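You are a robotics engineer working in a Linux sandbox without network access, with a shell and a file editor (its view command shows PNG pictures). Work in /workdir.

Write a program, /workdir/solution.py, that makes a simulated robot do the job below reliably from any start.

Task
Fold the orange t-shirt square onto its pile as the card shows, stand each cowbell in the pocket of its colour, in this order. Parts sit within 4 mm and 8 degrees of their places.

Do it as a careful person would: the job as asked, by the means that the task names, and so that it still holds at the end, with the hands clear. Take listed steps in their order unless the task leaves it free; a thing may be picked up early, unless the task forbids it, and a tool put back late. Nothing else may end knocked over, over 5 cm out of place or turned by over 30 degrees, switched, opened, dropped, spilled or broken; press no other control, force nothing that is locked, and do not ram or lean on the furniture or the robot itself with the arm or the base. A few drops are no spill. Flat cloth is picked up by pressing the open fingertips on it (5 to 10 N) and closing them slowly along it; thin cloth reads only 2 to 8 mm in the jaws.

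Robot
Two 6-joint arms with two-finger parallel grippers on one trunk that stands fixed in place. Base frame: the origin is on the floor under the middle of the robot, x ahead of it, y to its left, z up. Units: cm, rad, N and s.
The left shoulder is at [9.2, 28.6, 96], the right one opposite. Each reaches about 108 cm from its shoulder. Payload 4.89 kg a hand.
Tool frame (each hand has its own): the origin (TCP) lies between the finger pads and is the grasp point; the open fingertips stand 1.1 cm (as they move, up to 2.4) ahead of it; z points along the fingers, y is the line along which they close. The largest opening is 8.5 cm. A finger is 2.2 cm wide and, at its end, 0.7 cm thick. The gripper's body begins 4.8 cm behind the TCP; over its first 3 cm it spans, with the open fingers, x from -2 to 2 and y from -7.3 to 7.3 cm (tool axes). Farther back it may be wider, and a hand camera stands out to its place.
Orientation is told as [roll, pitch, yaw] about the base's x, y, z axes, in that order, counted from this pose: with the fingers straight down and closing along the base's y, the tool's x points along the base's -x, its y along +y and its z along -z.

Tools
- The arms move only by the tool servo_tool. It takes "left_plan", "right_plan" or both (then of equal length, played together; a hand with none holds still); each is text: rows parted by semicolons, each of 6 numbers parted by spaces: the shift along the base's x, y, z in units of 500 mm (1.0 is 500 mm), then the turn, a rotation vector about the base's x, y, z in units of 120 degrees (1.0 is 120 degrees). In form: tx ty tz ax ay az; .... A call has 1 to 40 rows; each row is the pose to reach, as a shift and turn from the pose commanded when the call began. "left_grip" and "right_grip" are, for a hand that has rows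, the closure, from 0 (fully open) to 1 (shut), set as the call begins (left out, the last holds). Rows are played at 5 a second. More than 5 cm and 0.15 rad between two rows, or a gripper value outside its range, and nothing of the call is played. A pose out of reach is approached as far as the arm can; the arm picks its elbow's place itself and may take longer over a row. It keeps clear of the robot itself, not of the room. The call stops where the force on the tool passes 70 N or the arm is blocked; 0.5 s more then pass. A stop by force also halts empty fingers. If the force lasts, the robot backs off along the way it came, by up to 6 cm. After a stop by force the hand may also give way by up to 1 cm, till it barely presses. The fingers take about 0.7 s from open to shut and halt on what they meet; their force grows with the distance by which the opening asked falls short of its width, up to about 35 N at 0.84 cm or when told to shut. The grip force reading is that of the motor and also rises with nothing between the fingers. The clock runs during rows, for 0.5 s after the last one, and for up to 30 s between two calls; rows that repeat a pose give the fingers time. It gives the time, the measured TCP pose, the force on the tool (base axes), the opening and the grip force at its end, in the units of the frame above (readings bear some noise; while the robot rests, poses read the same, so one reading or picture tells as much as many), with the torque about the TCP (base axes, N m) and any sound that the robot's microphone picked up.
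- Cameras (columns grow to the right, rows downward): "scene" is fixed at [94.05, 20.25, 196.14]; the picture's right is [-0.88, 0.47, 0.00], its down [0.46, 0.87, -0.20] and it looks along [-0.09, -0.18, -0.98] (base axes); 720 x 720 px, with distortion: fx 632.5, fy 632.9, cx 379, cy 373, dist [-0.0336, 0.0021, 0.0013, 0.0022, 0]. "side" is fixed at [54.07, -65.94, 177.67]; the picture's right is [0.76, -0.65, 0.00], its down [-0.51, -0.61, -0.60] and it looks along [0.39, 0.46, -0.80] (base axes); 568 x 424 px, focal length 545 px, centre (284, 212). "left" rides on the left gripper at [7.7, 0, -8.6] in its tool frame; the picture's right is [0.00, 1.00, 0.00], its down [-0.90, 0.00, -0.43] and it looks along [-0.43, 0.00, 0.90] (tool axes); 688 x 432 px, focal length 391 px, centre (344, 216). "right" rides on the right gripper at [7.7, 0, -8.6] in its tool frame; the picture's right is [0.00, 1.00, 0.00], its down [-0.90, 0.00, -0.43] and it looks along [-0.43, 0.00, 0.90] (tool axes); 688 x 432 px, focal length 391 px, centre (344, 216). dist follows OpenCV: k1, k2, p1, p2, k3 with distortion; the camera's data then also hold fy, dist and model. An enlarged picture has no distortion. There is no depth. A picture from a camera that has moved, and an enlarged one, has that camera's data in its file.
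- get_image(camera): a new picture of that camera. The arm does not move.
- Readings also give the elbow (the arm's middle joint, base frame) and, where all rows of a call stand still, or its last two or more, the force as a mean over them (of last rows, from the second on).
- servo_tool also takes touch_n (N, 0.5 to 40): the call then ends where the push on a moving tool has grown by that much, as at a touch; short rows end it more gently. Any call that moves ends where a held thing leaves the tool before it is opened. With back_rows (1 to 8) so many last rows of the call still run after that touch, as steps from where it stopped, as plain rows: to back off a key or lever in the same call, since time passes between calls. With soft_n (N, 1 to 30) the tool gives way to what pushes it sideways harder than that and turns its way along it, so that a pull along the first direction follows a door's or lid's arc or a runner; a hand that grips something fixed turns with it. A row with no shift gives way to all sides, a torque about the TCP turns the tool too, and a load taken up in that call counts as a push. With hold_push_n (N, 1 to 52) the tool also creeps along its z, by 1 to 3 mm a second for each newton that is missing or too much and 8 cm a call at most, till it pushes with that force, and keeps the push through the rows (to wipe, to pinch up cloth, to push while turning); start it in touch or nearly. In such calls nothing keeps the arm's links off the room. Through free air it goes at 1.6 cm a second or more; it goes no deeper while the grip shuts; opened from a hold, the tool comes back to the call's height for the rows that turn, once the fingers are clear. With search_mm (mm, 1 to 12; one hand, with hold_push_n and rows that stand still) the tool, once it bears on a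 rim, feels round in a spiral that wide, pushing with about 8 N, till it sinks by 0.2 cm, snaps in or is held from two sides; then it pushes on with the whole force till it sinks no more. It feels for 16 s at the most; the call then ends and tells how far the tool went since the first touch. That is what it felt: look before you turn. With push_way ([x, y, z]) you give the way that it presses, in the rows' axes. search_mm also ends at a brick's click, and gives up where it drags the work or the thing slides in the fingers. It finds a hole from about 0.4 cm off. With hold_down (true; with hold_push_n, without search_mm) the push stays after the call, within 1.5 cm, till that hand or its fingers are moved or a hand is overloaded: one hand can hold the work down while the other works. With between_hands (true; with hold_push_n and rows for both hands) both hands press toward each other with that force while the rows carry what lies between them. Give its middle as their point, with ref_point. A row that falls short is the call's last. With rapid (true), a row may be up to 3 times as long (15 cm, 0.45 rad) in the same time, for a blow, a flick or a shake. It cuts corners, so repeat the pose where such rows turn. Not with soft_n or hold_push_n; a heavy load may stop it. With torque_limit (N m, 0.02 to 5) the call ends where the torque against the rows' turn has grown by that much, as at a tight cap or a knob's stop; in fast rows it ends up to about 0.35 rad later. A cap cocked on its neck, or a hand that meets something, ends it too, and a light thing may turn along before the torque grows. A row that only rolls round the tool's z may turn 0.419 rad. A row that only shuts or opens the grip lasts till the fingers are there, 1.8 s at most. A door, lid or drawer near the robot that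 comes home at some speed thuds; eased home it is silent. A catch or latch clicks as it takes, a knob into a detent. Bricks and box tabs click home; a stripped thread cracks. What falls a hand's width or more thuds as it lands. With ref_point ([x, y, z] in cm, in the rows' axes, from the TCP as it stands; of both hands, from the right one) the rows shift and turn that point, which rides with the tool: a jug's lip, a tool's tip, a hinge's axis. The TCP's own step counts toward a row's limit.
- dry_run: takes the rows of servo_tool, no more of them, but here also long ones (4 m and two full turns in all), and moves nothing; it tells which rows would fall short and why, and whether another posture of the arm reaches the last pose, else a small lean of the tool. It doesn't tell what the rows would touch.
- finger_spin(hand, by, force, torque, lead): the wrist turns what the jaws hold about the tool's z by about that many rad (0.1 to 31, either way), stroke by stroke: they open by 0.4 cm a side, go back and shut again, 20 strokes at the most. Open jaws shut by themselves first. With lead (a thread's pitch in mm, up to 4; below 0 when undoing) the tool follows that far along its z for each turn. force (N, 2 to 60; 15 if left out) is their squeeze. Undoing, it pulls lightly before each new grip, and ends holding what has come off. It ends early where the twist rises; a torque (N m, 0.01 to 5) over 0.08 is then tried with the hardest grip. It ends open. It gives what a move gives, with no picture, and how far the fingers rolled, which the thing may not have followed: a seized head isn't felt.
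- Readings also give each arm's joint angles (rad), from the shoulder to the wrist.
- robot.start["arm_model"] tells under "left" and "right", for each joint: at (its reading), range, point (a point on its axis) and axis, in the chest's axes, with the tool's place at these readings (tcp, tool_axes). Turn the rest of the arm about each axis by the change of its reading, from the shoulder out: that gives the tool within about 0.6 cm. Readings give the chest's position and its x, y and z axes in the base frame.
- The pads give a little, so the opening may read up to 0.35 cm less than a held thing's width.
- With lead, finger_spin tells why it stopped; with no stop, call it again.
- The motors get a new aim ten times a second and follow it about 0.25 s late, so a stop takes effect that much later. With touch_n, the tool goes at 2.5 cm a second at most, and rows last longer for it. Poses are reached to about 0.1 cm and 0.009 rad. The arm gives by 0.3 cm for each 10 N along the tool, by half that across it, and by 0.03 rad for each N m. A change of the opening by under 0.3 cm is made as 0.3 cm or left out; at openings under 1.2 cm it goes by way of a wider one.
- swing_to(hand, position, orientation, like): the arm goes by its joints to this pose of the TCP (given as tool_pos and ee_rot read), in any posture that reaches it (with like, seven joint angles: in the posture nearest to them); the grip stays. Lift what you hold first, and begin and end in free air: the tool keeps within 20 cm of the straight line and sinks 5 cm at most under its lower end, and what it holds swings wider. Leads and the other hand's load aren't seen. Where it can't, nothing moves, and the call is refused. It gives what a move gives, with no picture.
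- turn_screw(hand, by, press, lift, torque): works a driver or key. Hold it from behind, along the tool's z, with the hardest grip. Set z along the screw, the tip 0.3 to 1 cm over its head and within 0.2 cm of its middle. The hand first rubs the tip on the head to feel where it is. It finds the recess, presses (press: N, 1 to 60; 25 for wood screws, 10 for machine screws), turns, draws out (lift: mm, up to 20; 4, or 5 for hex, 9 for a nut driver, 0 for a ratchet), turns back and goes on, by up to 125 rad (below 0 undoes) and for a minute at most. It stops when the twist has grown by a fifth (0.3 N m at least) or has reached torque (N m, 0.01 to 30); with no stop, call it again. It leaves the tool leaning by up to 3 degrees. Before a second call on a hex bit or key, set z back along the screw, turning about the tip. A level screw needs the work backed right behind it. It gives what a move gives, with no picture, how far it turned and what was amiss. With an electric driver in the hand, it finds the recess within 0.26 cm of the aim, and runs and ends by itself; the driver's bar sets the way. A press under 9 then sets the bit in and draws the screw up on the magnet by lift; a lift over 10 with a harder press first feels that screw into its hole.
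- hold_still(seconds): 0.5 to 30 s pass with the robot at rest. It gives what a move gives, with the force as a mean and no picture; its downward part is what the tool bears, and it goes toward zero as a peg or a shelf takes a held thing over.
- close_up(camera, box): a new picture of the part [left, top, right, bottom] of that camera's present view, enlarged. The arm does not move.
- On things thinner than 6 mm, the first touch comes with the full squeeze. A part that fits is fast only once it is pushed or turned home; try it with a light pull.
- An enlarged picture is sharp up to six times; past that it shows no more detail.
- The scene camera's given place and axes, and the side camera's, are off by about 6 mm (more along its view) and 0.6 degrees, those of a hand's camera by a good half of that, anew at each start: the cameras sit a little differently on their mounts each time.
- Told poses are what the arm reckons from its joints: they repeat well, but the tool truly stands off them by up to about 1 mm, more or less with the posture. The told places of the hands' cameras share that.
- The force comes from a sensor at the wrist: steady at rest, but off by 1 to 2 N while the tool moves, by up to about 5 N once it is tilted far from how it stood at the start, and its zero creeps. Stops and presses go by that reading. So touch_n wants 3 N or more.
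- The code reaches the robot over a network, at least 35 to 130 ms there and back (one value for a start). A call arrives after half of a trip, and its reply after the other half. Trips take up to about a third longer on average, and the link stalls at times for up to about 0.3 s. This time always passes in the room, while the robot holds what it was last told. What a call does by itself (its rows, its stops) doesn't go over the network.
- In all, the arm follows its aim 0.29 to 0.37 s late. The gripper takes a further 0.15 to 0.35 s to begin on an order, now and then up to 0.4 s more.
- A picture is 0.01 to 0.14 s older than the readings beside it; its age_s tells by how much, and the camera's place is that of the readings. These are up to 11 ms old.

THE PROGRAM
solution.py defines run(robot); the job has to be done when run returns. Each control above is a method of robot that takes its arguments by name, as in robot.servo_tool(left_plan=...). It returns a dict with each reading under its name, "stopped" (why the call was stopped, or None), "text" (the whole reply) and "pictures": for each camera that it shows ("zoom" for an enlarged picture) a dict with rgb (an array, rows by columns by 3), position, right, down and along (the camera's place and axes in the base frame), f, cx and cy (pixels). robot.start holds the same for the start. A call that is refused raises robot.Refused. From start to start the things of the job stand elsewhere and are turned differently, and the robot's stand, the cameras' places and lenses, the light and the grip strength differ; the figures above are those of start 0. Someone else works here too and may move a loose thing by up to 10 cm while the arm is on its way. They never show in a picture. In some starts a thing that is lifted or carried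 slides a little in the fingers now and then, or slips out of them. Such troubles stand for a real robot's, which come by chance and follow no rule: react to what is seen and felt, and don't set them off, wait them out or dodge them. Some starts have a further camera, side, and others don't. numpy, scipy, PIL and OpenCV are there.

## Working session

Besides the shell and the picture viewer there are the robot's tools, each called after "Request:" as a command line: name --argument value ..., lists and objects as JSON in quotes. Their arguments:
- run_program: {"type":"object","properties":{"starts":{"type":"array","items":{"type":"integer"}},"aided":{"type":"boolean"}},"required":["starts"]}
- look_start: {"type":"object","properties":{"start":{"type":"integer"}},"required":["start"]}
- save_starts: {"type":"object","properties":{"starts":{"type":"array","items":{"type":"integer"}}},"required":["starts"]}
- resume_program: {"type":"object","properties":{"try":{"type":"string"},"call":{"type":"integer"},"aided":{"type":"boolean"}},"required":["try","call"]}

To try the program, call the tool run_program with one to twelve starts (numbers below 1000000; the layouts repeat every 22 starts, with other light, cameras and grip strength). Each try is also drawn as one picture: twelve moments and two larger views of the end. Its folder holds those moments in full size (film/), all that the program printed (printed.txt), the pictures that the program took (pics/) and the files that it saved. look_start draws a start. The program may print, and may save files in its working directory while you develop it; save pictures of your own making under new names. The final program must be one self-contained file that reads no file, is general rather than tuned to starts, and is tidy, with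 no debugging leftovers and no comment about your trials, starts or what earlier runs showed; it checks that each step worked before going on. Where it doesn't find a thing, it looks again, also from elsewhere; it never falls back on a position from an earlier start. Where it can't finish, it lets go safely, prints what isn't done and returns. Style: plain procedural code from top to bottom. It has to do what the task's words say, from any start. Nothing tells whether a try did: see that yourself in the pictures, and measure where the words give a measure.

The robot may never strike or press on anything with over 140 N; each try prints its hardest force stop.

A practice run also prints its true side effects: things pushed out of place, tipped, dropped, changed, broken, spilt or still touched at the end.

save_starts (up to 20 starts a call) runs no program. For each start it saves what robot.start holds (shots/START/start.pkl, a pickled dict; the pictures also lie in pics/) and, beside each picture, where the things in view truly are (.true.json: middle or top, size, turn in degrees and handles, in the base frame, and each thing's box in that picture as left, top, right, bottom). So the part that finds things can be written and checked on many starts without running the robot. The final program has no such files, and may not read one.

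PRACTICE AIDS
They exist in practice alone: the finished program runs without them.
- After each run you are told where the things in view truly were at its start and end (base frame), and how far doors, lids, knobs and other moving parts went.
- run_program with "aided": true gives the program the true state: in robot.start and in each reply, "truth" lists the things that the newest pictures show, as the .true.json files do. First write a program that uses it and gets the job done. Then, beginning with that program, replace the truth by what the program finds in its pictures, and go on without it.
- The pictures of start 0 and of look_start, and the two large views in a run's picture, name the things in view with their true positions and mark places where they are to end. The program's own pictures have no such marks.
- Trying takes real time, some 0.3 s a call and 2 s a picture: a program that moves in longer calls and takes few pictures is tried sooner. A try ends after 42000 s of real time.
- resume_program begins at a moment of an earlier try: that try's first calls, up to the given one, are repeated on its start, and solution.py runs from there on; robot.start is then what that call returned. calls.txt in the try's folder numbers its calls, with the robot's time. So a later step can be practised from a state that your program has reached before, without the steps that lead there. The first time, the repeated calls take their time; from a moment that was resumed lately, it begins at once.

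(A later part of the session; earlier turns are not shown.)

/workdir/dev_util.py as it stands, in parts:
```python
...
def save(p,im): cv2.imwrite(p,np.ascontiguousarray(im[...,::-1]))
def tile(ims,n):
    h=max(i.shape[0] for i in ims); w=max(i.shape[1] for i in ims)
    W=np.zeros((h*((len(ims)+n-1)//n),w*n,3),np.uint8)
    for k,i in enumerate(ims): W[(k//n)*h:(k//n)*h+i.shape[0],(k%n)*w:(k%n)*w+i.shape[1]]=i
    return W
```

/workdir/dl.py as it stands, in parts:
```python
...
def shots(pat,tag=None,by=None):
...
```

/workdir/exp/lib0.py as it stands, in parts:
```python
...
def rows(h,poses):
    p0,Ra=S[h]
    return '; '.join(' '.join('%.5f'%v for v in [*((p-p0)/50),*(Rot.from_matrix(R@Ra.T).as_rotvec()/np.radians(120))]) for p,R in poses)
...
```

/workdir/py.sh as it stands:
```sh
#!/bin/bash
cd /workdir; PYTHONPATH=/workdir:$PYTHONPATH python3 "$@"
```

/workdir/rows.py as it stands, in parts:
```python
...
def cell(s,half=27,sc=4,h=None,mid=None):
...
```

Request:
run_program --starts '[1708,1710,1711,1697,1707,1699,1700,1703,1705,1709,1712,1714]'

```text
start 1708: the program ran to its end; ended at 258 s after 97 calls; force stops 0; side effects: none; picture: runs/021_start1708/film.png
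truly, at the start (base frame, cm): orange t-shirt middle [77.0, 26.1, 77.5], its own corners (two of the hem, then the upper outer ends) [[75.5, 21.8, 74.3], [77.8, 25.2, 74.1], [85.4, 27.1, 74.1], [66.8, 28.7, 74.1]], the middle of its top edge [78.0, 31.6, 74.6], 20% lying open; prize board middle [42.4, 54.4, 75.2], turned 45.0 degrees; gold cowbell middle [42.5, 35.9, 76.9], turned 78.0 degrees; silver cowbell middle [51.3, 62.9, 76.9], turned 27.0 degrees; red cowbell middle [56.7, 34.7, 76.9], turned -162.0 degrees; green cowbell middle [33.9, 48.6, 76.9], turned -80.0 degrees; blue cowbell middle [61.9, 41.6, 76.9], turned -4.0 degrees
truly, at the end (base frame, cm): orange t-shirt middle [79.7, 36.3, 76.1], its own corners (two of the hem, then the upper outer ends) [[93.4, 17.8, 79.3], [88.3, 25.7, 78.3], [78.2, 46.6, 74.1], [73.8, 40.3, 74.1]], the middle of its top edge [70.3, 49.9, 74.3], 25% lying open; prize board middle [37.2, 59.9, 75.2], turned 103.0 degrees; gold cowbell middle [51.5, 71.5, 76.9], turned 81.0 degrees; silver cowbell middle [60.0, 71.4, 76.9], turned 28.0 degrees; red cowbell middle [78.0, 55.5, 76.9], turned -158.0 degrees; green cowbell middle [33.9, 48.6, 76.9], turned -80.0 degrees; blue cowbell middle [71.6, 61.9, 76.9], turned -4.0 degrees
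Stopped, because the shirt has not come to lie spread out. Not done: folding the shirt onto its pile; putting the board back; standing the cowbells in their pockets.

start 1710: the program ran to its end; ended at 403 s after 152 calls; force stops 0; side effects: prize pile was pushed out of place; prize tee is still touched; picture: runs/021_start1710/film.png
truly, at the start (base frame, cm): orange t-shirt middle [76.6, -74.6, 77.5], its own corners (two of the hem, then the upper outer ends) [[73.4, -77.8, 74.3], [77.0, -75.8, 74.1], [84.7, -77.4, 74.1], [68.8, -67.7, 74.1]], the middle of its top edge [80.0, -70.1, 74.6], 21% lying open; prize board middle [60.2, -31.5, 75.2], turned -128.0 degrees; gold cowbell middle [58.7, -62.6, 76.9], turned 71.0 degrees; silver cowbell middle [40.9, -45.3, 76.9], turned 114.0 degrees; red cowbell middle [61.7, -53.8, 76.9], turned -160.0 degrees; green cowbell middle [44.5, -28.5, 76.9], turned 168.0 degrees; blue cowbell middle [50.2, -45.2, 76.9], turned -121.0 degrees
truly, at the end (base frame, cm): orange t-shirt middle [62.7, -39.4, 79.5], its own corners (two of the hem, then the upper outer ends) [[68.2, -28.8, 78.7], [71.8, -31.9, 79.1], [63.1, -42.9, 78.6], [59.9, -35.1, 80.8]], the middle of its top edge [68.1, -31.1, 79.0], 28% lying open; prize board middle [40.4, -43.3, 75.2], turned -128.0 degrees; gold cowbell middle [55.8, -65.7, 76.9], turned 72.0 degrees; silver cowbell middle [52.7, -58.3, 76.9], turned 111.0 degrees; red cowbell middle [89.0, -39.4, 76.9], turned -151.0 degrees; green cowbell middle [85.9, -32.0, 76.9], turned 167.0 degrees; blue cowbell middle [44.3, -55.9, 76.9], turned -119.0 degrees; folded orange t-shirt middle [64.0, -38.3, 77.1], turned -33.0 degrees; folded orange t-shirt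 middle [63.8, -36.7, 75.0], turned -36.0 degrees
Stopped, because an arm cannot get to where it is needed. Not done: folding the shirt onto its pile; putting the board back; standing the cowbells in their pockets.
The arms are not back at rest, because an arm cannot get to where it is needed.

start 1711: the program ran to its end; ended at 816 s after 341 calls; force stops 0; side effects: none; picture: runs/021_start1711/film.png
truly, at the start (base frame, cm): orange t-shirt middle [90.0, -23.0, 77.5], its own corners (two of the hem, then the upper outer ends) [[88.4, -27.4, 74.3], [90.9, -24.0, 74.1], [98.5, -22.3, 74.1], [80.0, -20.1, 74.1]], the middle of its top edge [91.2, -17.6, 74.7], 20% lying open; prize board middle [52.9, 13.9, 75.2], turned 46.0 degrees; gold cowbell middle [66.7, -5.9, 76.9], turned -97.0 degrees; silver cowbell middle [61.0, 23.2, 76.9], turned -155.0 degrees; red cowbell middle [58.8, -5.5, 76.9], turned 153.0 degrees; green cowbell middle [75.8, 5.5, 76.9], turned -53.0 degrees; blue cowbell middle [47.0, 8.2, 76.9], turned 43.0 degrees
truly, at the end (base frame, cm): orange t-shirt middle [107.1, -40.1, 79.7], its own corners (two of the hem, then the upper outer ends) [[113.4, -30.2, 79.1], [117.5, -35.5, 79.2], [109.5, -39.9, 80.6], [101.4, -37.8, 79.1]], the middle of its top edge [114.5, -32.6, 79.3], 26% lying open; prize board middle [51.3, 11.8, 75.2], turned 59.0 degrees; gold cowbell middle [60.6, 6.2, 78.7], turned -121.0 degrees; silver cowbell middle [56.1, 9.0, 78.7], turned 58.0 degrees; red cowbell middle [51.5, 11.9, 78.7], turned 58.0 degrees; green cowbell middle [46.8, 14.6, 78.7], turned 58.0 degrees; blue cowbell middle [42.0, 17.4, 78.7], turned 58.0 degrees

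start 1697: the program ran to its end; ended at 677 s after 262 calls; force stops 0; side effects: none; picture: runs/021_start1697/film.png
truly, at the start (base frame, cm): orange t-shirt middle [91.6, -12.9, 77.5], its own corners (two of the hem, then the upper outer ends) [[88.0, -15.8, 74.3], [91.8, -14.2, 74.1], [99.2, -16.6, 74.1], [84.4, -5.3, 74.1]], the middle of its top edge [95.3, -8.9, 74.6], 21% lying open; prize board middle [63.4, 14.3, 75.2], turned 58.0 degrees; gold cowbell middle [57.7, 5.3, 76.9], turned -94.0 degrees; silver cowbell middle [52.7, 9.4, 76.9], turned 0.0 degrees; red cowbell middle [75.4, -0.1, 76.9], turned -14.0 degrees; green cowbell middle [50.5, 27.1, 76.9], turned -87.0 degrees; blue cowbell middle [63.0, -7.8, 76.9], turned 117.0 degrees
truly, at the end (base frame, cm): orange t-shirt middle [108.6, -43.7, 79.6], its own corners (two of the hem, then the upper outer ends) [[116.3, -33.8, 79.2], [117.9, -38.2, 79.0], [111.0, -46.1, 80.9], [102.3, -42.9, 79.1]], the middle of its top edge [115.3, -36.9, 79.7], 26% lying open; prize board middle [63.4, 14.2, 75.2], turned 58.0 degrees; gold cowbell middle [72.6, 8.6, 78.7], turned -122.0 degrees; silver cowbell middle [68.0, 11.4, 78.7], turned -122.0 degrees; red cowbell middle [63.5, 14.3, 78.7], turned -121.0 degrees; green cowbell middle [58.9, 17.1, 78.7], turned -121.0 degrees; blue cowbell middle [54.3, 20.0, 78.7], turned 59.0 degrees

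start 1707: the program ran to its end; ended at 615 s after 243 calls; force stops 0; side effects: none; picture: runs/021_start1707/film.png
truly, at the start (base frame, cm): orange t-shirt middle [87.7, -16.1, 77.5], its own corners (two of the hem, then the upper outer ends) [[84.4, -19.3, 74.3], [88.0, -17.4, 74.1], [95.7, -19.2, 74.1], [80.0, -9.0, 74.1]], the middle of its top edge [91.2, -11.8, 74.7], 21% lying open; prize board middle [48.7, 16.9, 75.2], turned 140.0 degrees; gold cowbell middle [65.8, -3.4, 76.9], turned -101.0 degrees; silver cowbell middle [37.3, 20.0, 76.9], turned 57.0 degrees; red cowbell middle [62.8, 16.5, 76.9], turned -99.0 degrees; green cowbell middle [46.7, 0.4, 76.9], turned 129.0 degrees; blue cowbell middle [73.6, -1.2, 76.9], turned -50.0 degrees
truly, at the end (base frame, cm): orange t-shirt middle [101.8, -35.2, 79.5], its own corners (two of the hem, then the upper outer ends) [[103.8, -22.3, 78.8], [106.9, -24.0, 79.0], [106.7, -35.9, 81.0], [102.9, -37.2, 79.0]], the middle of its top edge [105.4, -27.0, 79.8], 28% lying open; prize board middle [48.8, 17.1, 75.2], turned 140.0 degrees; gold cowbell middle [55.8, 25.2, 78.7], turned -40.0 degrees; silver cowbell middle [52.3, 21.2, 78.7], turned 140.0 degrees; red cowbell middle [48.8, 17.1, 78.7], turned -40.0 degrees; green cowbell middle [45.3, 13.0, 78.7], turned 140.0 degrees; blue cowbell middle [41.7, 8.9, 78.7], turned -40.0 degrees

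start 1699: the program ran to its end; ended at 467 s after 195 calls; force stops 0; side effects: none; picture: runs/021_start1699/film.png
truly, at the start (base frame, cm): orange t-shirt middle [74.5, -2.8, 77.5], its own corners (two of the hem, then the upper outer ends) [[69.9, -3.0, 74.3], [73.9, -4.0, 74.1], [78.4, -10.4, 74.1], [73.4, 7.6, 74.1]], the middle of its top edge [79.9, -1.9, 74.7], 21% lying open; prize board middle [63.3, 40.1, 75.2], turned 1.0 degrees; gold cowbell middle [55.4, 44.8, 76.9], turned 109.0 degrees; silver cowbell middle [75.2, 27.4, 76.9], turned 22.0 degrees; red cowbell middle [69.7, 12.4, 76.9], turned -128.0 degrees; green cowbell middle [56.0, 36.6, 76.9], turned 35.0 degrees; blue cowbell middle [82.1, 30.9, 76.9], turned -131.0 degrees
truly, at the end (base frame, cm): orange t-shirt middle [67.4, -38.1, 79.4], its own corners (two of the hem, then the upper outer ends) [[78.9, -34.5, 79.9], [79.1, -40.5, 79.3], [66.4, -39.6, 79.5], [68.6, -31.3, 81.1]], the middle of its top edge [77.7, -37.1, 79.1], 28% lying open; prize board middle [57.3, 38.3, 75.2], turned 23.0 degrees; gold cowbell middle [61.6, 28.4, 78.7], turned -157.0 degrees; silver cowbell middle [59.5, 33.4, 78.7], turned 23.0 degrees; red cowbell middle [57.3, 38.3, 78.7], turned -157.0 degrees; green cowbell middle [55.1, 43.3, 78.7], turned 22.0 degrees; blue cowbell middle [53.0, 48.2, 78.7], turned -157.0 degrees; folded orange t-shirt middle [67.8, -37.6, 77.1], turned -81.0 degrees; folded orange t-shirt middle [68.9, -36.5, 75.0], turned -84.0 degrees

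start 1700: the program ran to its end; ended at 447 s after 186 calls; force stops 0; side effects: none; picture: runs/021_start1700/film.png
truly, at the start (base frame, cm): orange t-shirt middle [69.0, -11.6, 77.5], its own corners (two of the hem, then the upper outer ends) [[64.8, -13.5, 74.3], [68.9, -12.8, 74.1], [75.6, -17.0, 74.1], [63.9, -2.4, 74.1]], the middle of its top edge [73.6, -8.5, 74.7], 21% lying open; prize board middle [87.3, 26.4, 75.2], turned 162.0 degrees; gold cowbell middle [58.2, 27.5, 76.9], turned -72.0 degrees; silver cowbell middle [73.4, 45.1, 76.9], turned 92.0 degrees; red cowbell middle [75.2, 13.2, 76.9], turned -113.0 degrees; green cowbell middle [67.2, 35.0, 76.9], turned -163.0 degrees; blue cowbell middle [63.1, 15.7, 76.9], turned -52.0 degrees
truly, at the end (base frame, cm): orange t-shirt middle [69.3, -43.7, 79.4], its own corners (two of the hem, then the upper outer ends) [[78.8, -38.9, 78.9], [81.2, -46.2, 79.1], [70.7, -42.9, 78.8], [69.6, -38.6, 80.9]], the middle of its top edge [79.6, -41.4, 79.2], 28% lying open; prize board middle [87.4, 26.6, 75.2], turned 161.0 degrees; gold cowbell middle [90.8, 36.9, 78.7], turned -19.0 degrees; silver cowbell middle [89.0, 31.6, 78.7], turned 161.0 degrees; red cowbell middle [87.4, 26.5, 78.7], turned -19.0 degrees; green cowbell middle [85.7, 21.5, 78.7], turned -19.0 degrees; blue cowbell middle [83.8, 16.2, 78.7], turned -19.0 degrees; folded orange t-shirt middle [69.9, -44.4, 77.1], turned -75.0 degrees; folded orange t-shirt middle [70.8, -43.2, 75.0], turned -78.0 degrees

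start 1703: the program ran to its end; ended at 533 s after 217 calls; force stops 0; side effects: none; picture: runs/021_start1703/film.png
truly, at the start (base frame, cm): orange t-shirt middle [82.2, -15.9, 77.5], its own corners (two of the hem, then the upper outer ends) [[77.6, -16.1, 74.3], [81.6, -17.1, 74.1], [86.2, -23.5, 74.1], [81.0, -5.6, 74.1]], the middle of its top edge [87.6, -14.9, 74.7], 20% lying open; prize board middle [84.5, 27.4, 75.2], turned -176.0 degrees; gold cowbell middle [79.2, 2.2, 76.9], turned 13.0 degrees; silver cowbell middle [75.0, 25.0, 76.9], turned -101.0 degrees; red cowbell middle [77.1, 8.5, 76.9], turned 116.0 degrees; green cowbell middle [88.9, -3.0, 76.9], turned -125.0 degrees; blue cowbell middle [95.0, 13.7, 76.9], turned -66.0 degrees
truly, at the end (base frame, cm): orange t-shirt middle [85.7, -55.0, 79.3], its own corners (two of the hem, then the upper outer ends) [[95.8, -50.6, 78.6], [96.7, -56.5, 79.1], [86.3, -54.4, 79.5], [86.4, -49.3, 80.8]], the middle of its top edge [96.2, -51.2, 79.2], 29% lying open; prize board middle [84.6, 27.4, 75.2], turned -176.0 degrees; gold cowbell middle [83.8, 38.2, 78.7], turned 4.0 degrees; silver cowbell middle [84.2, 32.7, 78.7], turned -176.0 degrees; red cowbell middle [84.6, 27.4, 78.7], turned -175.0 degrees; green cowbell middle [85.0, 21.9, 78.7], turned -176.0 degrees; blue cowbell middle [85.5, 16.6, 78.7], turned -177.0 degrees
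Not done well: the shirt stands out over its pile by 2.6 cm.

start 1705: the program ran to its end; ended at 885 s after 387 calls; force stops 0; side effects: none; picture: runs/021_start1705/film.png
truly, at the start (base frame, cm): orange t-shirt middle [74.0, -27.4, 77.5], its own corners (two of the hem, then the upper outer ends) [[69.6, -26.1, 74.3], [73.1, -28.3, 74.1], [75.4, -35.8, 74.1], [76.2, -17.2, 74.1]], the middle of its top edge [79.5, -28.1, 74.6], 20% lying open; prize board middle [71.0, 12.0, 75.2], turned -73.0 degrees; gold cowbell middle [63.2, 29.5, 76.9], turned 68.0 degrees; silver cowbell middle [70.1, 27.2, 76.9], turned -133.0 degrees; red cowbell middle [61.3, -4.4, 76.9], turned 77.0 degrees; green cowbell middle [56.5, 25.9, 76.9], turned 53.0 degrees; blue cowbell middle [55.5, -5.0, 76.9], turned -75.0 degrees
truly, at the end (base frame, cm): orange t-shirt middle [68.0, -61.5, 79.4], its own corners (two of the hem, then the upper outer ends) [[80.0, -56.4, 78.0], [77.9, -66.2, 79.1], [68.1, -60.5, 79.5], [73.6, -60.0, 80.3]], the middle of its top edge [77.9, -64.0, 79.1], 29% lying open; prize board middle [71.0, 12.0, 75.2], turned -74.0 degrees; gold cowbell middle [60.6, 8.9, 78.7], turned 106.0 degrees; silver cowbell middle [65.8, 10.5, 78.7], turned -74.0 degrees; red cowbell middle [70.9, 11.9, 78.7], turned 105.0 degrees; green cowbell middle [76.1, 13.4, 78.7], turned 106.0 degrees; blue cowbell middle [81.3, 15.0, 78.7], turned -74.0 degrees; folded orange t-shirt middle [68.0, -61.7, 77.1], turned -96.0 degrees; folded orange t-shirt middle [69.2, -61.0, 75.0], turned -96.0 degrees

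start 1709: the program ran to its end; ended at 419 s after 173 calls; force stops 0; side effects: none; picture: runs/021_start1709/film.png
truly, at the start (base frame, cm): orange t-shirt middle [68.9, -31.5, 77.5], its own corners (two of the hem, then the upper outer ends) [[64.6, -33.2, 74.3], [68.8, -32.8, 74.1], [75.2, -37.3, 74.1], [64.4, -22.1, 74.1]], the middle of its top edge [73.7, -28.8, 74.6], 20% lying open; prize board middle [67.3, 20.0, 75.2], turned 0.0 degrees; gold cowbell middle [57.5, 19.3, 76.9], turned -3.0 degrees; silver cowbell middle [57.4, 33.7, 76.9], turned -80.0 degrees; red cowbell middle [58.0, -2.4, 76.9], turned -10.0 degrees; green cowbell middle [85.3, 16.3, 76.9], turned 55.0 degrees; blue cowbell middle [57.2, 26.7, 76.9], turned -126.0 degrees
truly, at the end (base frame, cm): orange t-shirt middle [65.4, -61.9, 79.5], its own corners (two of the hem, then the upper outer ends) [[75.5, -57.6, 78.7], [76.0, -63.9, 79.1], [64.3, -60.7, 78.6], [68.4, -58.9, 81.5]], the middle of its top edge [75.9, -60.9, 78.9], 27% lying open; prize board middle [67.2, 20.1, 75.2], turned 0.0 degrees; gold cowbell middle [67.2, 9.4, 78.7], turned 0.0 degrees; silver cowbell middle [67.3, 14.7, 78.7], turned -179.0 degrees; red cowbell middle [67.2, 20.1, 78.7], turned 0.0 degrees; green cowbell middle [67.2, 25.4, 78.7], turned 1.0 degrees; blue cowbell middle [67.2, 30.9, 78.7], turned -180.0 degrees; folded orange t-shirt middle [66.8, -62.4, 77.1], turned -85.0 degrees; folded orange t-shirt middle [68.2, -60.6, 75.0], turned -85.0 degrees

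start 1712: the program ran to its end; ended at 511 s after 209 calls; force stops 0; side effects: none; picture: runs/021_start1712/film.png
truly, at the start (base frame, cm): orange t-shirt middle [79.4, -34.3, 77.5], its own corners (two of the hem, then the upper outer ends) [[75.3, -36.5, 74.3], [79.4, -35.7, 74.1], [86.3, -39.4, 74.1], [73.9, -25.5, 74.1]], the middle of its top edge [83.9, -31.1, 74.7], 20% lying open; prize board middle [91.6, 15.1, 75.2], turned 157.0 degrees; gold cowbell middle [78.0, 26.4, 76.9], turned 43.0 degrees; silver cowbell middle [70.0, 27.3, 76.9], turned -1.0 degrees; red cowbell middle [77.8, -8.1, 76.9], turned -170.0 degrees; green cowbell middle [76.0, 2.3, 76.9], turned -67.0 degrees; blue cowbell middle [64.5, 14.4, 76.9], turned 78.0 degrees
truly, at the end (base frame, cm): orange t-shirt middle [73.4, -57.6, 79.4], its own corners (two of the hem, then the upper outer ends) [[84.7, -54.7, 79.0], [84.1, -60.9, 79.2], [73.2, -60.3, 79.5], [77.0, -53.0, 80.9]], the middle of its top edge [83.5, -58.8, 78.8], 28% lying open; prize board middle [91.5, 15.2, 75.2], turned 157.0 degrees; gold cowbell middle [95.8, 25.2, 78.7], turned -24.0 degrees; silver cowbell middle [93.6, 20.2, 78.7], turned -22.0 degrees; red cowbell middle [91.5, 15.2, 78.7], turned -23.0 degrees; green cowbell middle [89.4, 10.3, 78.7], turned -23.0 degrees; blue cowbell middle [87.2, 5.4, 78.7], turned 157.0 degrees; folded orange t-shirt middle [74.5, -58.6, 77.1], turned -90.0 degrees; folded orange t-shirt middle [75.8, -57.3, 75.0], turned -90.0 degrees

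start 1714: the program ran to its end; ended at 523 s after 201 calls; force stops 0; side effects: none; picture: runs/021_start1714/film.png
truly, at the start (base frame, cm): orange t-shirt middle [82.1, -24.0, 77.5], its own corners (two of the hem, then the upper outer ends) [[77.5, -23.3, 74.3], [81.3, -25.0, 74.1], [84.5, -32.2, 74.1], [83.0, -13.6, 74.1]], the middle of its top edge [87.6, -24.1, 74.6], 21% lying open; prize board middle [78.8, 17.3, 75.2], turned 1.0 degrees; gold cowbell middle [67.8, 18.3, 76.9], turned -176.0 degrees; silver cowbell middle [81.0, -7.8, 76.9], turned 159.0 degrees; red cowbell middle [91.0, 23.7, 76.9], turned 80.0 degrees; green cowbell middle [69.4, 30.1, 76.9], turned -70.0 degrees; blue cowbell middle [71.2, -0.1, 76.9], turned -5.0 degrees
truly, at the end (base frame, cm): orange t-shirt middle [80.5, -49.1, 79.4], its own corners (two of the hem, then the upper outer ends) [[93.2, -46.8, 78.5], [91.4, -54.1, 79.2], [74.6, -53.2, 79.1], [84.4, -43.4, 81.1]], the middle of its top edge [91.1, -50.2, 79.2], 29% lying open; prize board middle [78.8, 17.4, 75.2], turned 1.0 degrees; gold cowbell middle [79.0, 6.6, 78.7], turned -179.0 degrees; silver cowbell middle [79.0, 12.0, 78.7], turned 0.0 degrees; red cowbell middle [78.8, 17.4, 78.7], turned 1.0 degrees; green cowbell middle [78.7, 22.8, 78.7], turned 1.0 degrees; blue cowbell middle [78.7, 28.2, 78.7], turned 1.0 degrees; folded orange t-shirt middle [81.8, -50.7, 77.1], turned -96.0 degrees; folded orange t-shirt middle [82.9, -49.7, 75.0], turned -95.0 degrees
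Not done well: the shirt stands out over its pile by 2.9 cm.
```

```bash
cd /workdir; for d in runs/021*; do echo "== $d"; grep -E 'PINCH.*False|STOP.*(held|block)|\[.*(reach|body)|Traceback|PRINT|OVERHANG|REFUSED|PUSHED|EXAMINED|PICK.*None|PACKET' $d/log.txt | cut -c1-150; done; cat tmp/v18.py
```

```text
== runs/021_start1697
EXAMINED red [49.14, -36.76] rest 0 floor 0.0 true [nan, nan, nan] 0 0
EXAMINED red [49.14, -36.74] rest 0 floor 0.0 true [nan, nan, nan] 0 0
EXAMINED red [49.14, -36.77] rest 0 floor 0.0 true [nan, nan, nan] 0 0
PACKET [11.58, -45.0] -90.0 [10.42, 8.58]
PACKET [11.67, -45.09] -90.0 [10.42, 8.58]
OVERHANG [2.0, -0.16, -0.04, 1.14]  
PUSHED [15.21, -97.21] [15.14, -95.53] -5.44 [10.67, 9.12]  
EXAMINED red [49.1, -36.79] rest 0 floor 0.0 true [nan, nan, nan] 0 0
EXAMINED red [49.11, -36.8] rest 0 floor 0.0 true [nan, nan, nan] 0 0
== runs/021_start1699
PACKET [11.17, -47.75] 84.81 [10.49, 9.82]
PACKET [11.05, -47.72] 85.24 [10.51, 9.9]
OVERHANG [1.86, 0.69, -0.15, 1.74]  
PUSHED [15.43, -96.68] [15.43, -96.68] 9.46 [10.7, 9.04]  
EXAMINED red [24.63, -21.59] rest 0 floor 0.0 true [nan, nan, nan] 0 0
== runs/021_start1700
PACKET [11.8, -42.71] 86.1 [10.3, 9.54]
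PACKET [11.79, -42.7] 85.6 [10.31, 9.52]
OVERHANG [0.82, 1.24, -0.13, 0.85]  
PUSHED [16.69, -93.41] [16.69, -93.41] 15.26 [10.74, 9.06]  
== runs/021_start1703
PACKET [10.0, -44.1] 90.0 [11.0, 9.5]
PACKET [10.08, -44.1] 90.0 [11.0, 9.58]
OVERHANG [0.82, 2.64, 0.61, 0.96]  
PUSHED [19.28, -100.97] [18.97, -98.93] 19.75 [10.89, 9.03]  
PRINT Not done well: the shirt stands out over its pile by 2.6 cm.
== runs/021_start1705
PINCH fold_in_half<fold_shirt False l [4.0, -75.9, 0.1] lean 39 w3.00 r [16.6, -75.1, 0.1] lean 7 w3.00
PACKET [10.18, -46.88] 88.47 [10.24, 9.72]
PACKET [10.21, -46.81] 87.71 [10.22, 9.79]
OVERHANG [1.44, 2.47, -0.11, 1.48]  
PUSHED [15.33, -101.74] [15.43, -100.02] -8.43 [10.63, 9.0]  
EXAMINED silver [13.12, -28.36] rest 0 floor 2.1 true [nan, nan, nan] 0 0
EXAMINED silver [13.07, -28.38] rest 0 floor 2.1 true [nan, nan, nan] 0 0
EXAMINED silver [13.15, -28.23] rest 0 floor 2.1 true [nan, nan, nan] 0 0
EXAMINED silver [13.14, -28.16] rest 0 floor 2.1 true [nan, nan, nan] 0 0
EXAMINED silver [13.14, -28.28] rest 0 floor 2.1 true [nan, nan, nan] 0 0
EXAMINED silver [13.07, -28.35] rest 0 floor 2.1 true [nan, nan, nan] 0 0
EXAMINED silver [13.12, -28.38] rest 0 floor 2.1 true [nan, nan, nan] 0 0
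EXAMINED silver [13.14, -28.39] rest 0 floor 2.1 true [nan, nan, nan] 0 0
EXAMINED silver [13.15, -28.33] rest 0 floor 2.1 true [nan, nan, nan] 0 0
Traceback (most recent call last):
== runs/021_start1707
PINCH spread_shirt<fold_shirt False l [20.9, -58.3, 0.1] lean 15 w3.05 r [27.3, -76.8, 0.2] lean 16 w3.00
PACKET [10.86, -50.76] -93.81 [10.86, 8.94]
PACKET [10.86, -50.8] -93.81 [10.79, 8.95]
OVERHANG [1.85, -0.26, 0.15, 1.96]  
PUSHED [21.27, -91.73] [20.9, -90.46] 15.95 [10.7, 9.68]  
== runs/021_start1708
075 press_and_slide<spread_shirt<fold_shirt t=184.3 real=2123 STOP stopped in row 4 (left hand): the held thing left   | l [10.7, -50.2, 8.3] F[0.5, 0
091 draw_cloth<lay_face_down<fold_shirt t=241.7 real=4661  ["left hand out of reach, approached as far as the arm can: row 14 (row 14: the arm would m
PRINT Stopped, because the shirt has not come to lie spread out. Not done: folding the shirt onto its pile; putting the board back; standing the cowbe
== runs/021_start1709
PACKET [11.17, -45.25] 90.0 [10.92, 9.5]
069 press_and_slide<fetch_pile<put_on_pile t=190.4 real=5547 STOP stopped in row 3 (right hand): the held thing left  | r [9.0, -82.4, 8.2] F[-0.1, -0
PACKET [11.17, -45.17] 90.0 [10.92, 9.5]
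OVERHANG [0.85, 1.04, 0.35, 0.47]  
PUSHED [13.08, -102.62] [12.83, -101.34] 4.09 [10.75, 8.98]  
== runs/021_start1710
PACKET [54.35, -9.23] -5.34 [10.96, 9.29]
132 press_and_slide<fetch_pile<put_on_pile t=364.0 real=6625 STOP stopped in row 3 (right hand): the held thing left  | r [29.5, -28.2, 7.3] F[-0.3, 0
PACKET [54.31, -9.25] -4.64 [10.93, 9.32]
148 let_go<lift_onto_pile<put_on_pile t=396.9 real=7872  ['left hand out of reach, approached as far as the arm can: row 1 (row 1: the arm would meet 
149 travel<look<stack_outline t=399.3 real=7944  ['left hand out of reach, approached as far as the arm can: row 1 (row 1: the arm would meet the othe
150 travel<look<stack_outline t=400.3 real=7975  ['left hand out of reach, approached as far as the arm can: row 1 (row 1: the arm would meet the othe
PRINT Stopped, because an arm cannot get to where it is needed. Not done: folding the shirt onto its pile; putting the board back; standing the cowbel
151 travel t=402.0 real=8023  ['left hand out of reach, approached as far as the arm can: row 1 (row 1: the arm would meet the other arm; short by 3.1
152 travel t=402.9 real=8048  ['left hand out of reach, approached as far as the arm can: row 1 (row 1: the arm would meet the other arm; short by 3.2
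PRINT The arms are not back at rest, because an arm cannot get to where it is needed.
== runs/021_start1711
PACKET [12.32, -45.1] -91.79 [10.73, 9.37]
PACKET [12.34, -45.21] -93.01 [10.84, 9.4]
OVERHANG [0.63, -0.15, -0.08, 0.67]  
PUSHED [17.11, -93.61] [16.11, -91.91] -2.73 [10.75, 9.29]  
EXAMINED silver [49.45, -16.05] rest 0 floor 0.0 true [nan, nan, nan] 0 0
282 carry_bell<advance_bells<seat_bells t=682.7 real=8903 STOP stopped in row 21 (left hand): the held thing left  | l [43.6, -20.9, 5.4] F[0.1, 0.7, 
EXAMINED green [43.37, -22.49] rest 1 floor 0.0 true [nan, nan, nan] 0 0
== runs/021_start1712
PACKET [11.3, -40.33] 88.17 [10.92, 9.02]
PACKET [11.25, -40.34] 88.49 [10.9, 8.97]
OVERHANG [0.34, 2.02, 0.6, 0.5]  
PUSHED [17.3, -92.69] [16.3, -91.39] 2.66 [10.72, 9.07]  
== runs/021_start1714
PACKET [12.42, -36.34] 90.0 [10.67, 9.92]
093 press_and_slide<fetch_pile<put_on_pile t=261.2 real=5584 STOP stopped in row 4 (right hand): the held thing left  | r [9.7, -68.3, 8.3] F[-0.4, -0
PACKET [12.42, -36.34] 90.0 [10.67, 9.83]
OVERHANG [0.97, 2.87, 0.24, 0.11]  
PUSHED [18.34, -89.69] [17.63, -88.34] -4.09 [11.09, 9.06]  
PRINT Not done well: the shirt stands out over its pile by 2.9 cm.
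from rows import *
pat=sys.argv[1]; rows={}
for s in shots(pat):
    by=s['by']
    if 'see_packet' in by and 'outline' in s and len(rows.get(s['dir'],[]))==0: rows.setdefault(s['dir'],[]).append(cell(s,16,8))
    if 'overhang' in by: rows[s['dir']].append(cell(s,16,8,5.0)); k=1
    if s['tag']=='peek' and len(rows.get(s['dir'],[]))==2: rows[s['dir']].append(cv2.resize(s['shot']['rgb'][30:290,170:520],(346,257)))
out=[np.hstack(r) for r in rows.values() if len(r)==3]
save('/workdir/tmp/a.jpg',tile(out,2))
```

```bash
cd /workdir; ./py.sh tmp/v18.py '021*'; cat rows.py; cat dl.py
```

```text
"""montage of cloth stages: python3 rows.py 'runpattern' [scale] -> tmp/a.jpg"""
from dl import *
G=core('a_base.py','b_see.py','c_find.py'); g=type('g',(),G); st=G['state']
def setup2(s):
    st.clear(); st.update(origin=s['origin'],axes=s['axes'],reply=s['reply'],tint=dict(s['tint']),mount=dict(s['mount'])); g.set_frame(s['origin'][:2],g.bearing(s['axes'][:,0])); return s['shot']
def centre(sh):
    d=sh['along']+(-0.19)*sh['down']*1.0; d=sh['along']*np.cos(.148)-sh['down']*np.sin(.148); return (sh['position']-d*sh['position'][2]/d[2])[:2]
def cell(s,half=27,sc=4,h=None,mid=None):
    sh=setup2(s); a=s.get('args'); o=s.get('outline')
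    if mid is None: mid=(o.max(0)+o.min(0))/2 if o is not None else centre(sh)
    if h is None: h=a[2] if a else 4.1
    v=g.plan_view(sh,mid,half,h,sc); im=v['rgb'].copy(); p0=v['places'][0,0]
    P=lambda q:np.round((np.asarray(q)[...,1::-1]-p0[::-1])*sc).astype(np.int32)
    if o is not None and OUT: cv2.polylines(im,[P(o)],True,(0,255,0),1)
    for hand,p,R,w in s.get('marks',[]):
        y=R[:2,1]/np.linalg.norm(R[:2,1]); cv2.line(im,tuple(P(p-y*w/2).tolist()),tuple(P(p+y*w/2).tolist()),(255,0,255) if hand=='left' else (0,0,255),2)
    for n,c in (('pile0',(0,0,255)),('pile1',(0,255,255))):
        if n in s['truth'] and o is None:
            t=tru(s,n); cv2.polylines(im,[P(g.box(t[0][:2],t[1]+90,np.array([10.95,9.1]),0))],True,c,1)
    return label(im[::-1,::-1],'%d/%d %d %s'%(s['start'],s['start']%22,s['n'],s['by'].split('<')[1 if s['by'].startswith('look<') and not s['by'].startswith('look<look') else -1][:12]))
OUT='-n' not in sys.argv
if __name__=='__main__':
    A=[a for a in sys.argv[1:] if a[0]!='-']; sc=float(A[1]) if len(A)>1 else 4; only=A[2].split(',') if len(A)>2 else None; half=float(A[3]) if len(A)>3 else 27; rows={}
    for s in shots(A[0]):
        by=s['by']
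        if (only and any(w in by for w in only)) or (not only and ('outline' in s or any(w in by for w in('overhang','find_pile')) or by=='look')): rows.setdefault(s['dir'],[]).append(cell(s,half,sc))
    if only: out=tile([c for r in rows.values() for c in r],int(A[4]) if len(A)>4 else 6)
    else:
        n=max(map(len,rows.values())); out=tile([c for r in rows.values() for c in r+[r[0]*0]*(n-len(r))],n)
    save('/workdir/tmp/a.jpg',out)
import sys,glob,pickle,numpy as np,cv2,os
sys.path.insert(0,'/workdir')
from dev_util import tile,save
def core(*parts):
    G={}; exec(compile(''.join(open('/workdir/src/'+p).read() for p in parts),'core','exec'),G); return G
def shots(pat,tag=None,by=None):
    for d in sorted(glob.glob('/workdir/runs/'+pat)):
        if not os.path.exists(d+'/shots.pkl'): continue
        files=[f for f in sorted(glob.glob(d+'/pics/*.png'),key=lambda f:int(os.path.basename(f).split('_')[0])) if not os.path.basename(f).startswith('000_')]
        for i,s in enumerate(pickle.load(open(d+'/shots.pkl','rb'))):
            if tag and not (s['tag'] or '').startswith(tag): continue
            if by and by not in s['by']: continue
            f=files[i:i+1]
            if not f: continue
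            s['shot']['rgb']=cv2.imread(f[0])[...,::-1].copy(); s['dir']=d; s['start']=int(d.split('start')[-1].split('_')[0]); s['file']=f[0]
            yield s
def tru(s,name):
    t=s['truth'][name]; return s['axes'].T@(np.array(t['centre'])-s['origin']),t.get('yaw',0)-np.degrees(np.arctan2(s['axes'][1,0],s['axes'][0,0])),t.get('tilt',0)
def label(im,t): im=np.ascontiguousarray(im); cv2.putText(im,str(t),(3,13),0,.45,(255,255,0),1); return im
def setup(G,s,cal={}):
    """put the core's state to that of a saved shot; returns the shot, calibrated"""
    st=G['state']; st.clear(); h=s['shot']['camera']
    st.update(origin=s['origin'],axes=s['axes'],reply=s['reply'],tint=dict(s['tint']),mount=dict(s['mount']))
    G['set_frame'](s['origin'][:2],G['bearing'](s['axes'][:,0]))
    pic=dict(s['shot']); pic['position']=s['axes']@pic['position']+s['origin']
    for n in('right','down','along'): pic[n]=s['axes']@pic[n]
    if h!='scene' and h not in s['mount']:
        k=(s['dir'],h)
        if k not in cal:
            sv=[x for x in shots(os.path.basename(s['dir'])) if x['shot']['camera']==h]; sv=sv[-1] if s['start']%22==16 and h=='left' else sv[0]
            p2=dict(sv['shot'])
            for n in('right','down','along'): p2[n]=sv['axes']@p2[n]
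            st['reply']=sv['reply']; G['note_mount'](h,p2); G['note_tint'](sv['shot'],(30,-60),(28,58)); cal[k]=(st['mount'][h],st['tint'][h]); st['reply']=s['reply']
        st['mount'][h],st['tint'][h]=cal[k]
    return G['in_table_frame'](pic,h)
```

View /workdir/tmp/a.jpg

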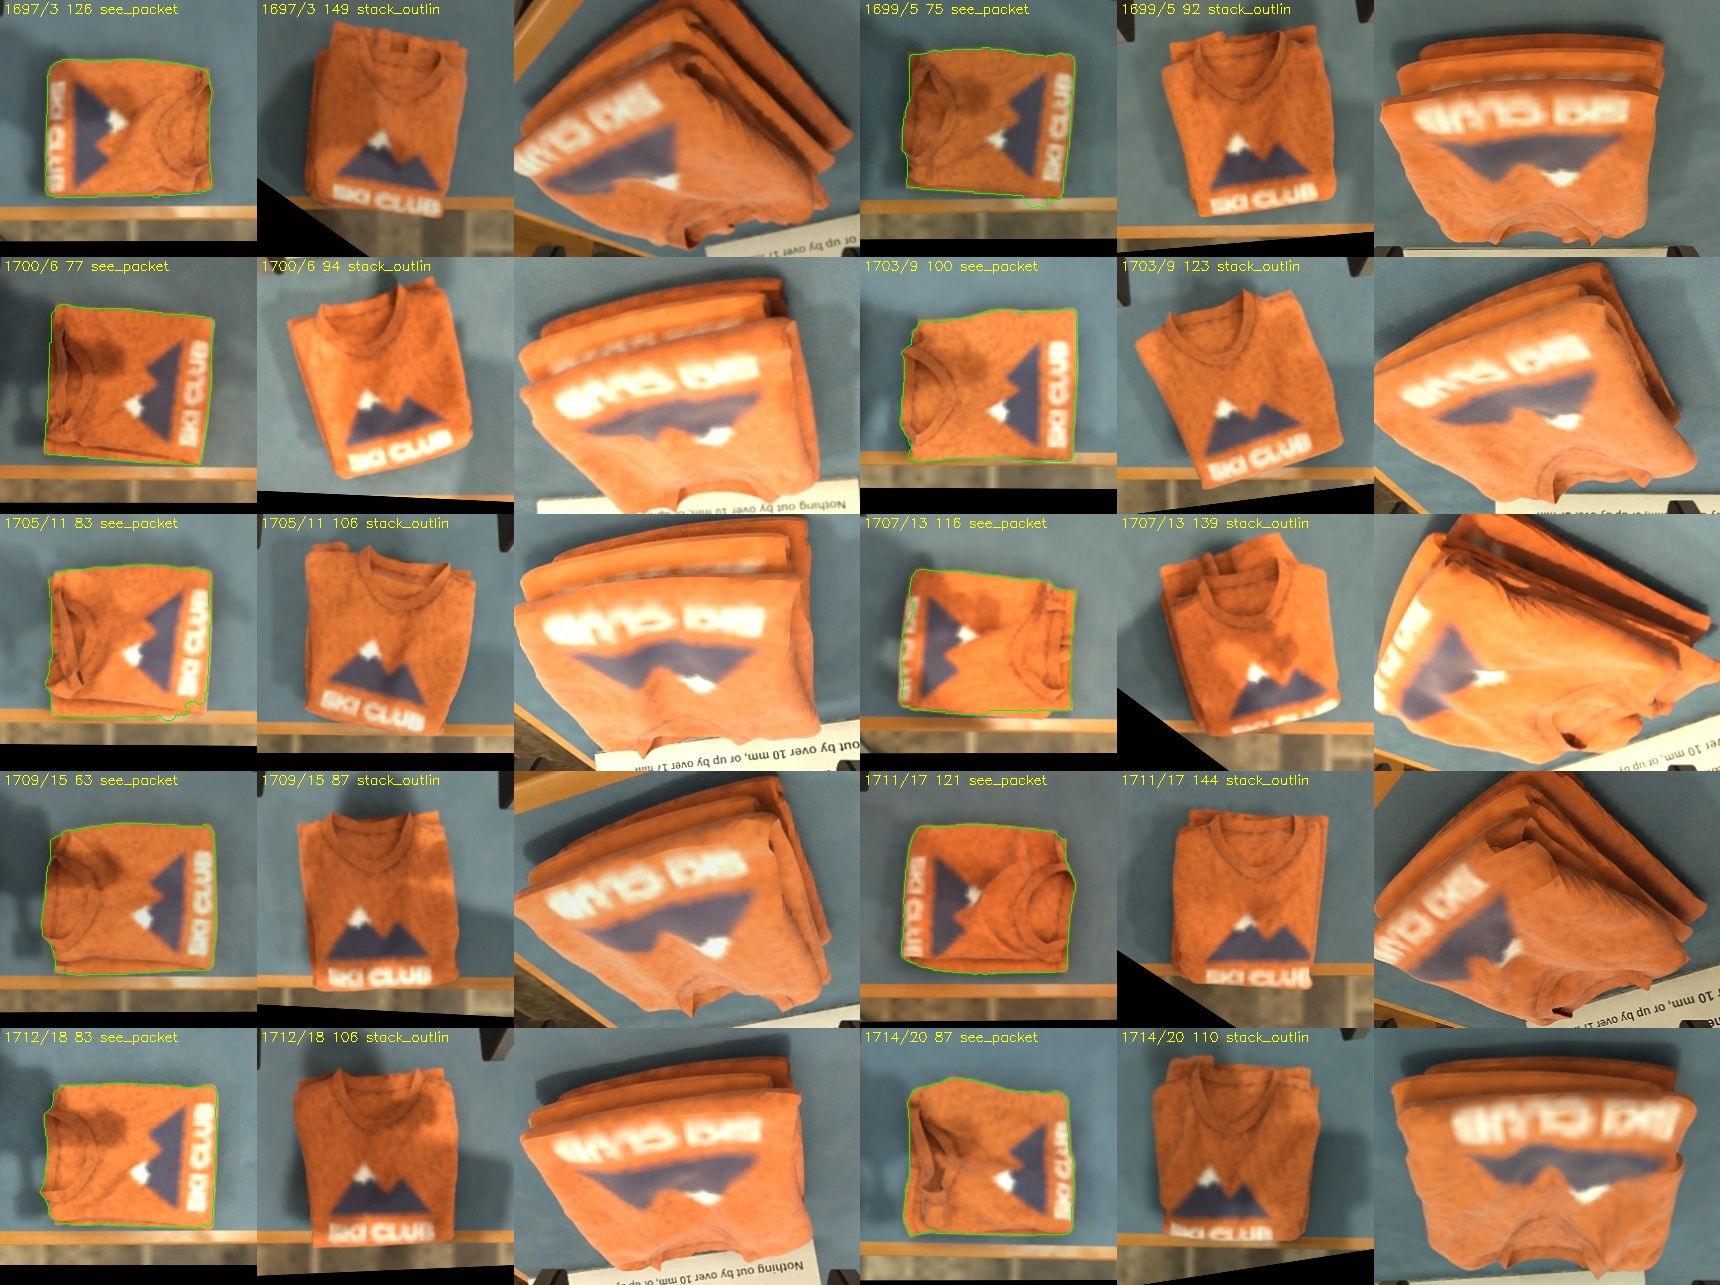

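```bash
cd /workdir; cat > tmp/st.py <<'EOF'
from rows import *
pat=sys.argv[1]; keep=[int(x) for x in sys.argv[2].split(',')] if len(sys.argv)>2 else None; rows={}
for s in shots(pat):
    if keep and s['start'] not in keep: continue
    by=s['by']
    if 'outline' in s and 'look_at_shirt' in by:
        rows.setdefault(s['dir'],[]).append(cell(s,26,6))
out=[]
for r in rows.values():
    r=r[:4] if len(r)<=5 else r[:2]+r[-3:-1]
    out+=r+[r[0]*0]*(4-len(r))
save('/workdir/tmp/a.jpg',tile(out,4))
EOF
./py.sh tmp/st.py '021*' 1703,1705,1712,1714; grep -hE '^SHIRT|TENSION' runs/021_start{1699,1700,1703,1705,1709,1712,1714}/log.txt | cut -c1-170 | sed 's/<fold_shirt//; s/TRUE//'
```

```text
SHIRT lay_face_down x 4.67 36.0 y -21.83 23.33 area 996.07 rect [20.34, 0.73] 0.58 [15.61, 22.59]  
TENSION 3.07
SHIRT fold_far_side x 2.33 32.83 y -23.33 21.0 area 1061.12 rect [17.08, -0.33] 4.01 [14.99, 22.25]  
SHIRT fold_in_half x 2.67 20.17 y -23.0 21.0 area 716.75 rect [11.31, -0.96] -1.43 [8.66, 22.17]  
SHIRT see_packet<put_on_pile x 0.67 20.83 y -58.7 -37.2 area 363.39 rect [11.17, -47.75] -5.19 [9.82, 10.49]  
SHIRT see_packet<lift_onto_pile<put_on_pile x 0.67 20.84 y -58.75 -37.09 area 365.46 rect [11.05, -47.72] -4.76 [9.9, 10.51]  
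SHIRT lay_face_down x 6.33 35.5 y -23.5 22.83 area 925.11 rect [20.99, -0.48] 1.94 [14.37, 23.25]  
TENSION 4.26
SHIRT fold_far_side x 2.5 34.5 y -22.83 21.5 area 1053.88 rect [18.32, -0.44] 1.36 [15.93, 22.14]  
SHIRT fold_in_half x 2.33 21.33 y -22.5 21.5 area 745.14 rect [11.72, -0.74] -2.53 [9.11, 22.03]  
SHIRT see_packet<put_on_pile x 1.67 21.83 y -53.16 -32.16 area 374.51 rect [11.8, -42.71] -3.9 [9.54, 10.3]  
SHIRT see_packet<lift_onto_pile<put_on_pile x 1.8 21.96 y -53.21 -32.21 area 374.6 rect [11.79, -42.7] -4.4 [9.52, 10.31]  
SHIRT lay_face_down x 6.17 35.17 y -24.0 22.67 area 917.69 rect [20.74, -0.86] 2.81 [14.22, 23.46]  
TENSION 1.34
SHIRT fold_far_side x 0.67 32.67 y -23.67 20.67 area 1040.82 rect [16.78, -1.0] 2.68 [15.43, 22.1]  
SHIRT fold_in_half x 1.17 19.17 y -23.33 20.83 area 729.49 rect [10.17, -1.25] 0.0 [9.0, 22.08]  
SHIRT see_packet<put_on_pile x 0.5 19.5 y -55.1 -33.1 area 383.72 rect [10.0, -44.1] 0.0 [9.5, 11.0]  
SHIRT see_packet<lift_onto_pile<put_on_pile x 0.5 19.67 y -55.1 -33.1 area 383.49 rect [10.08, -44.1] 0.0 [9.58, 11.0]  
SHIRT lay_face_down x 5.83 34.5 y -23.33 23.0 area 901.1 rect [20.28, -0.35] 2.35 [14.05, 23.24]  
TENSION 3.73
SHIRT fold_far_side x 1.83 32.83 y -23.67 20.83 area 1049.67 rect [16.89, -0.61] 4.09 [15.26, 22.38]  
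SHIRT fold_in_half x 2.0 19.67 y -23.33 20.67 area 709.92 rect [10.75, -1.39] -0.9 [8.74, 22.04]  
SHIRT fold_in_half x 1.5 19.33 y -25.0 19.17 area 713.63 rect [10.42, -2.92] 0.0 [8.92, 22.08]  
SHIRT see_packet<put_on_pile x 0.33 19.83 y -57.18 -36.51 area 363.99 rect [10.18, -46.88] -1.53 [9.72, 10.24]  
SHIRT see_packet<lift_onto_pile<put_on_pile x 0.18 19.84 y -57.05 -36.38 area 369.9 rect [10.21, -46.81] -2.29 [9.79, 10.22]  
SHIRT lay_face_down x 6.0 35.5 y -23.67 22.83 area 930.89 rect [20.81, -0.54] 1.68 [14.56, 23.32]  
TENSION 4.6
SHIRT fold_far_side x 1.83 32.83 y -24.5 20.0 area 1029.31 rect [17.05, -1.66] 3.04 [15.33, 22.22]  
SHIRT fold_in_half x 2.0 19.5 y -24.33 20.0 area 714.83 rect [10.72, -2.2] -0.56 [8.72, 22.19]  
SHIRT see_packet<put_on_pile x 1.67 20.67 y -56.17 -34.34 area 380.15 rect [11.17, -45.25] 0.0 [9.5, 10.92]  
SHIRT see_packet<lift_onto_pile<put_on_pile x 1.67 20.67 y -56.09 -34.25 area 380.74 rect [11.17, -45.17] 0.0 [9.5, 10.92]  
SHIRT lay_face_down x 5.83 34.83 y -23.5 22.83 area 912.28 rect [20.41, -0.48] 2.2 [14.26, 23.28]  
TENSION 3.1
SHIRT fold_far_side x 2.0 31.17 y -23.17 21.33 area 1038.71 rect [16.41, -0.41] 2.44 [14.43, 22.31]  
SHIRT fold_in_half x 2.33 19.83 y -22.67 21.33 area 720.83 rect [11.08, -0.67] 0.0 [8.75, 22.0]  
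SHIRT see_packet<put_on_pile x 2.0 20.17 y -51.26 -29.26 area 366.89 rect [11.3, -40.33] -1.83 [9.02, 10.92]  
SHIRT see_packet<lift_onto_pile<put_on_pile x 2.13 20.13 y -51.33 -29.33 area 367.19 rect [11.25, -40.34] -1.51 [8.97, 10.9]  
SHIRT lay_face_down x 4.33 35.5 y -21.83 23.17 area 992.81 rect [19.92, 0.67] 0.0 [15.58, 22.5]  
TENSION 2.09
SHIRT fold_far_side x 2.0 30.0 y -22.17 21.5 area 983.96 rect [15.8, -0.21] 1.91 [13.87, 21.95]  
SHIRT fold_in_half x 2.17 20.33 y -22.17 21.83 area 709.79 rect [11.07, -0.2] -2.12 [8.8, 21.82]  
SHIRT see_packet<put_on_pile x 2.5 22.33 y -47.01 -25.68 area 373.11 rect [12.42, -36.34] 0.0 [9.92, 10.67]  
SHIRT see_packet<lift_onto_pile<put_on_pile x 2.58 22.25 y -47.01 -25.68 area 372.67 rect [12.42, -36.34] 0.0 [9.83, 10.67]  
```

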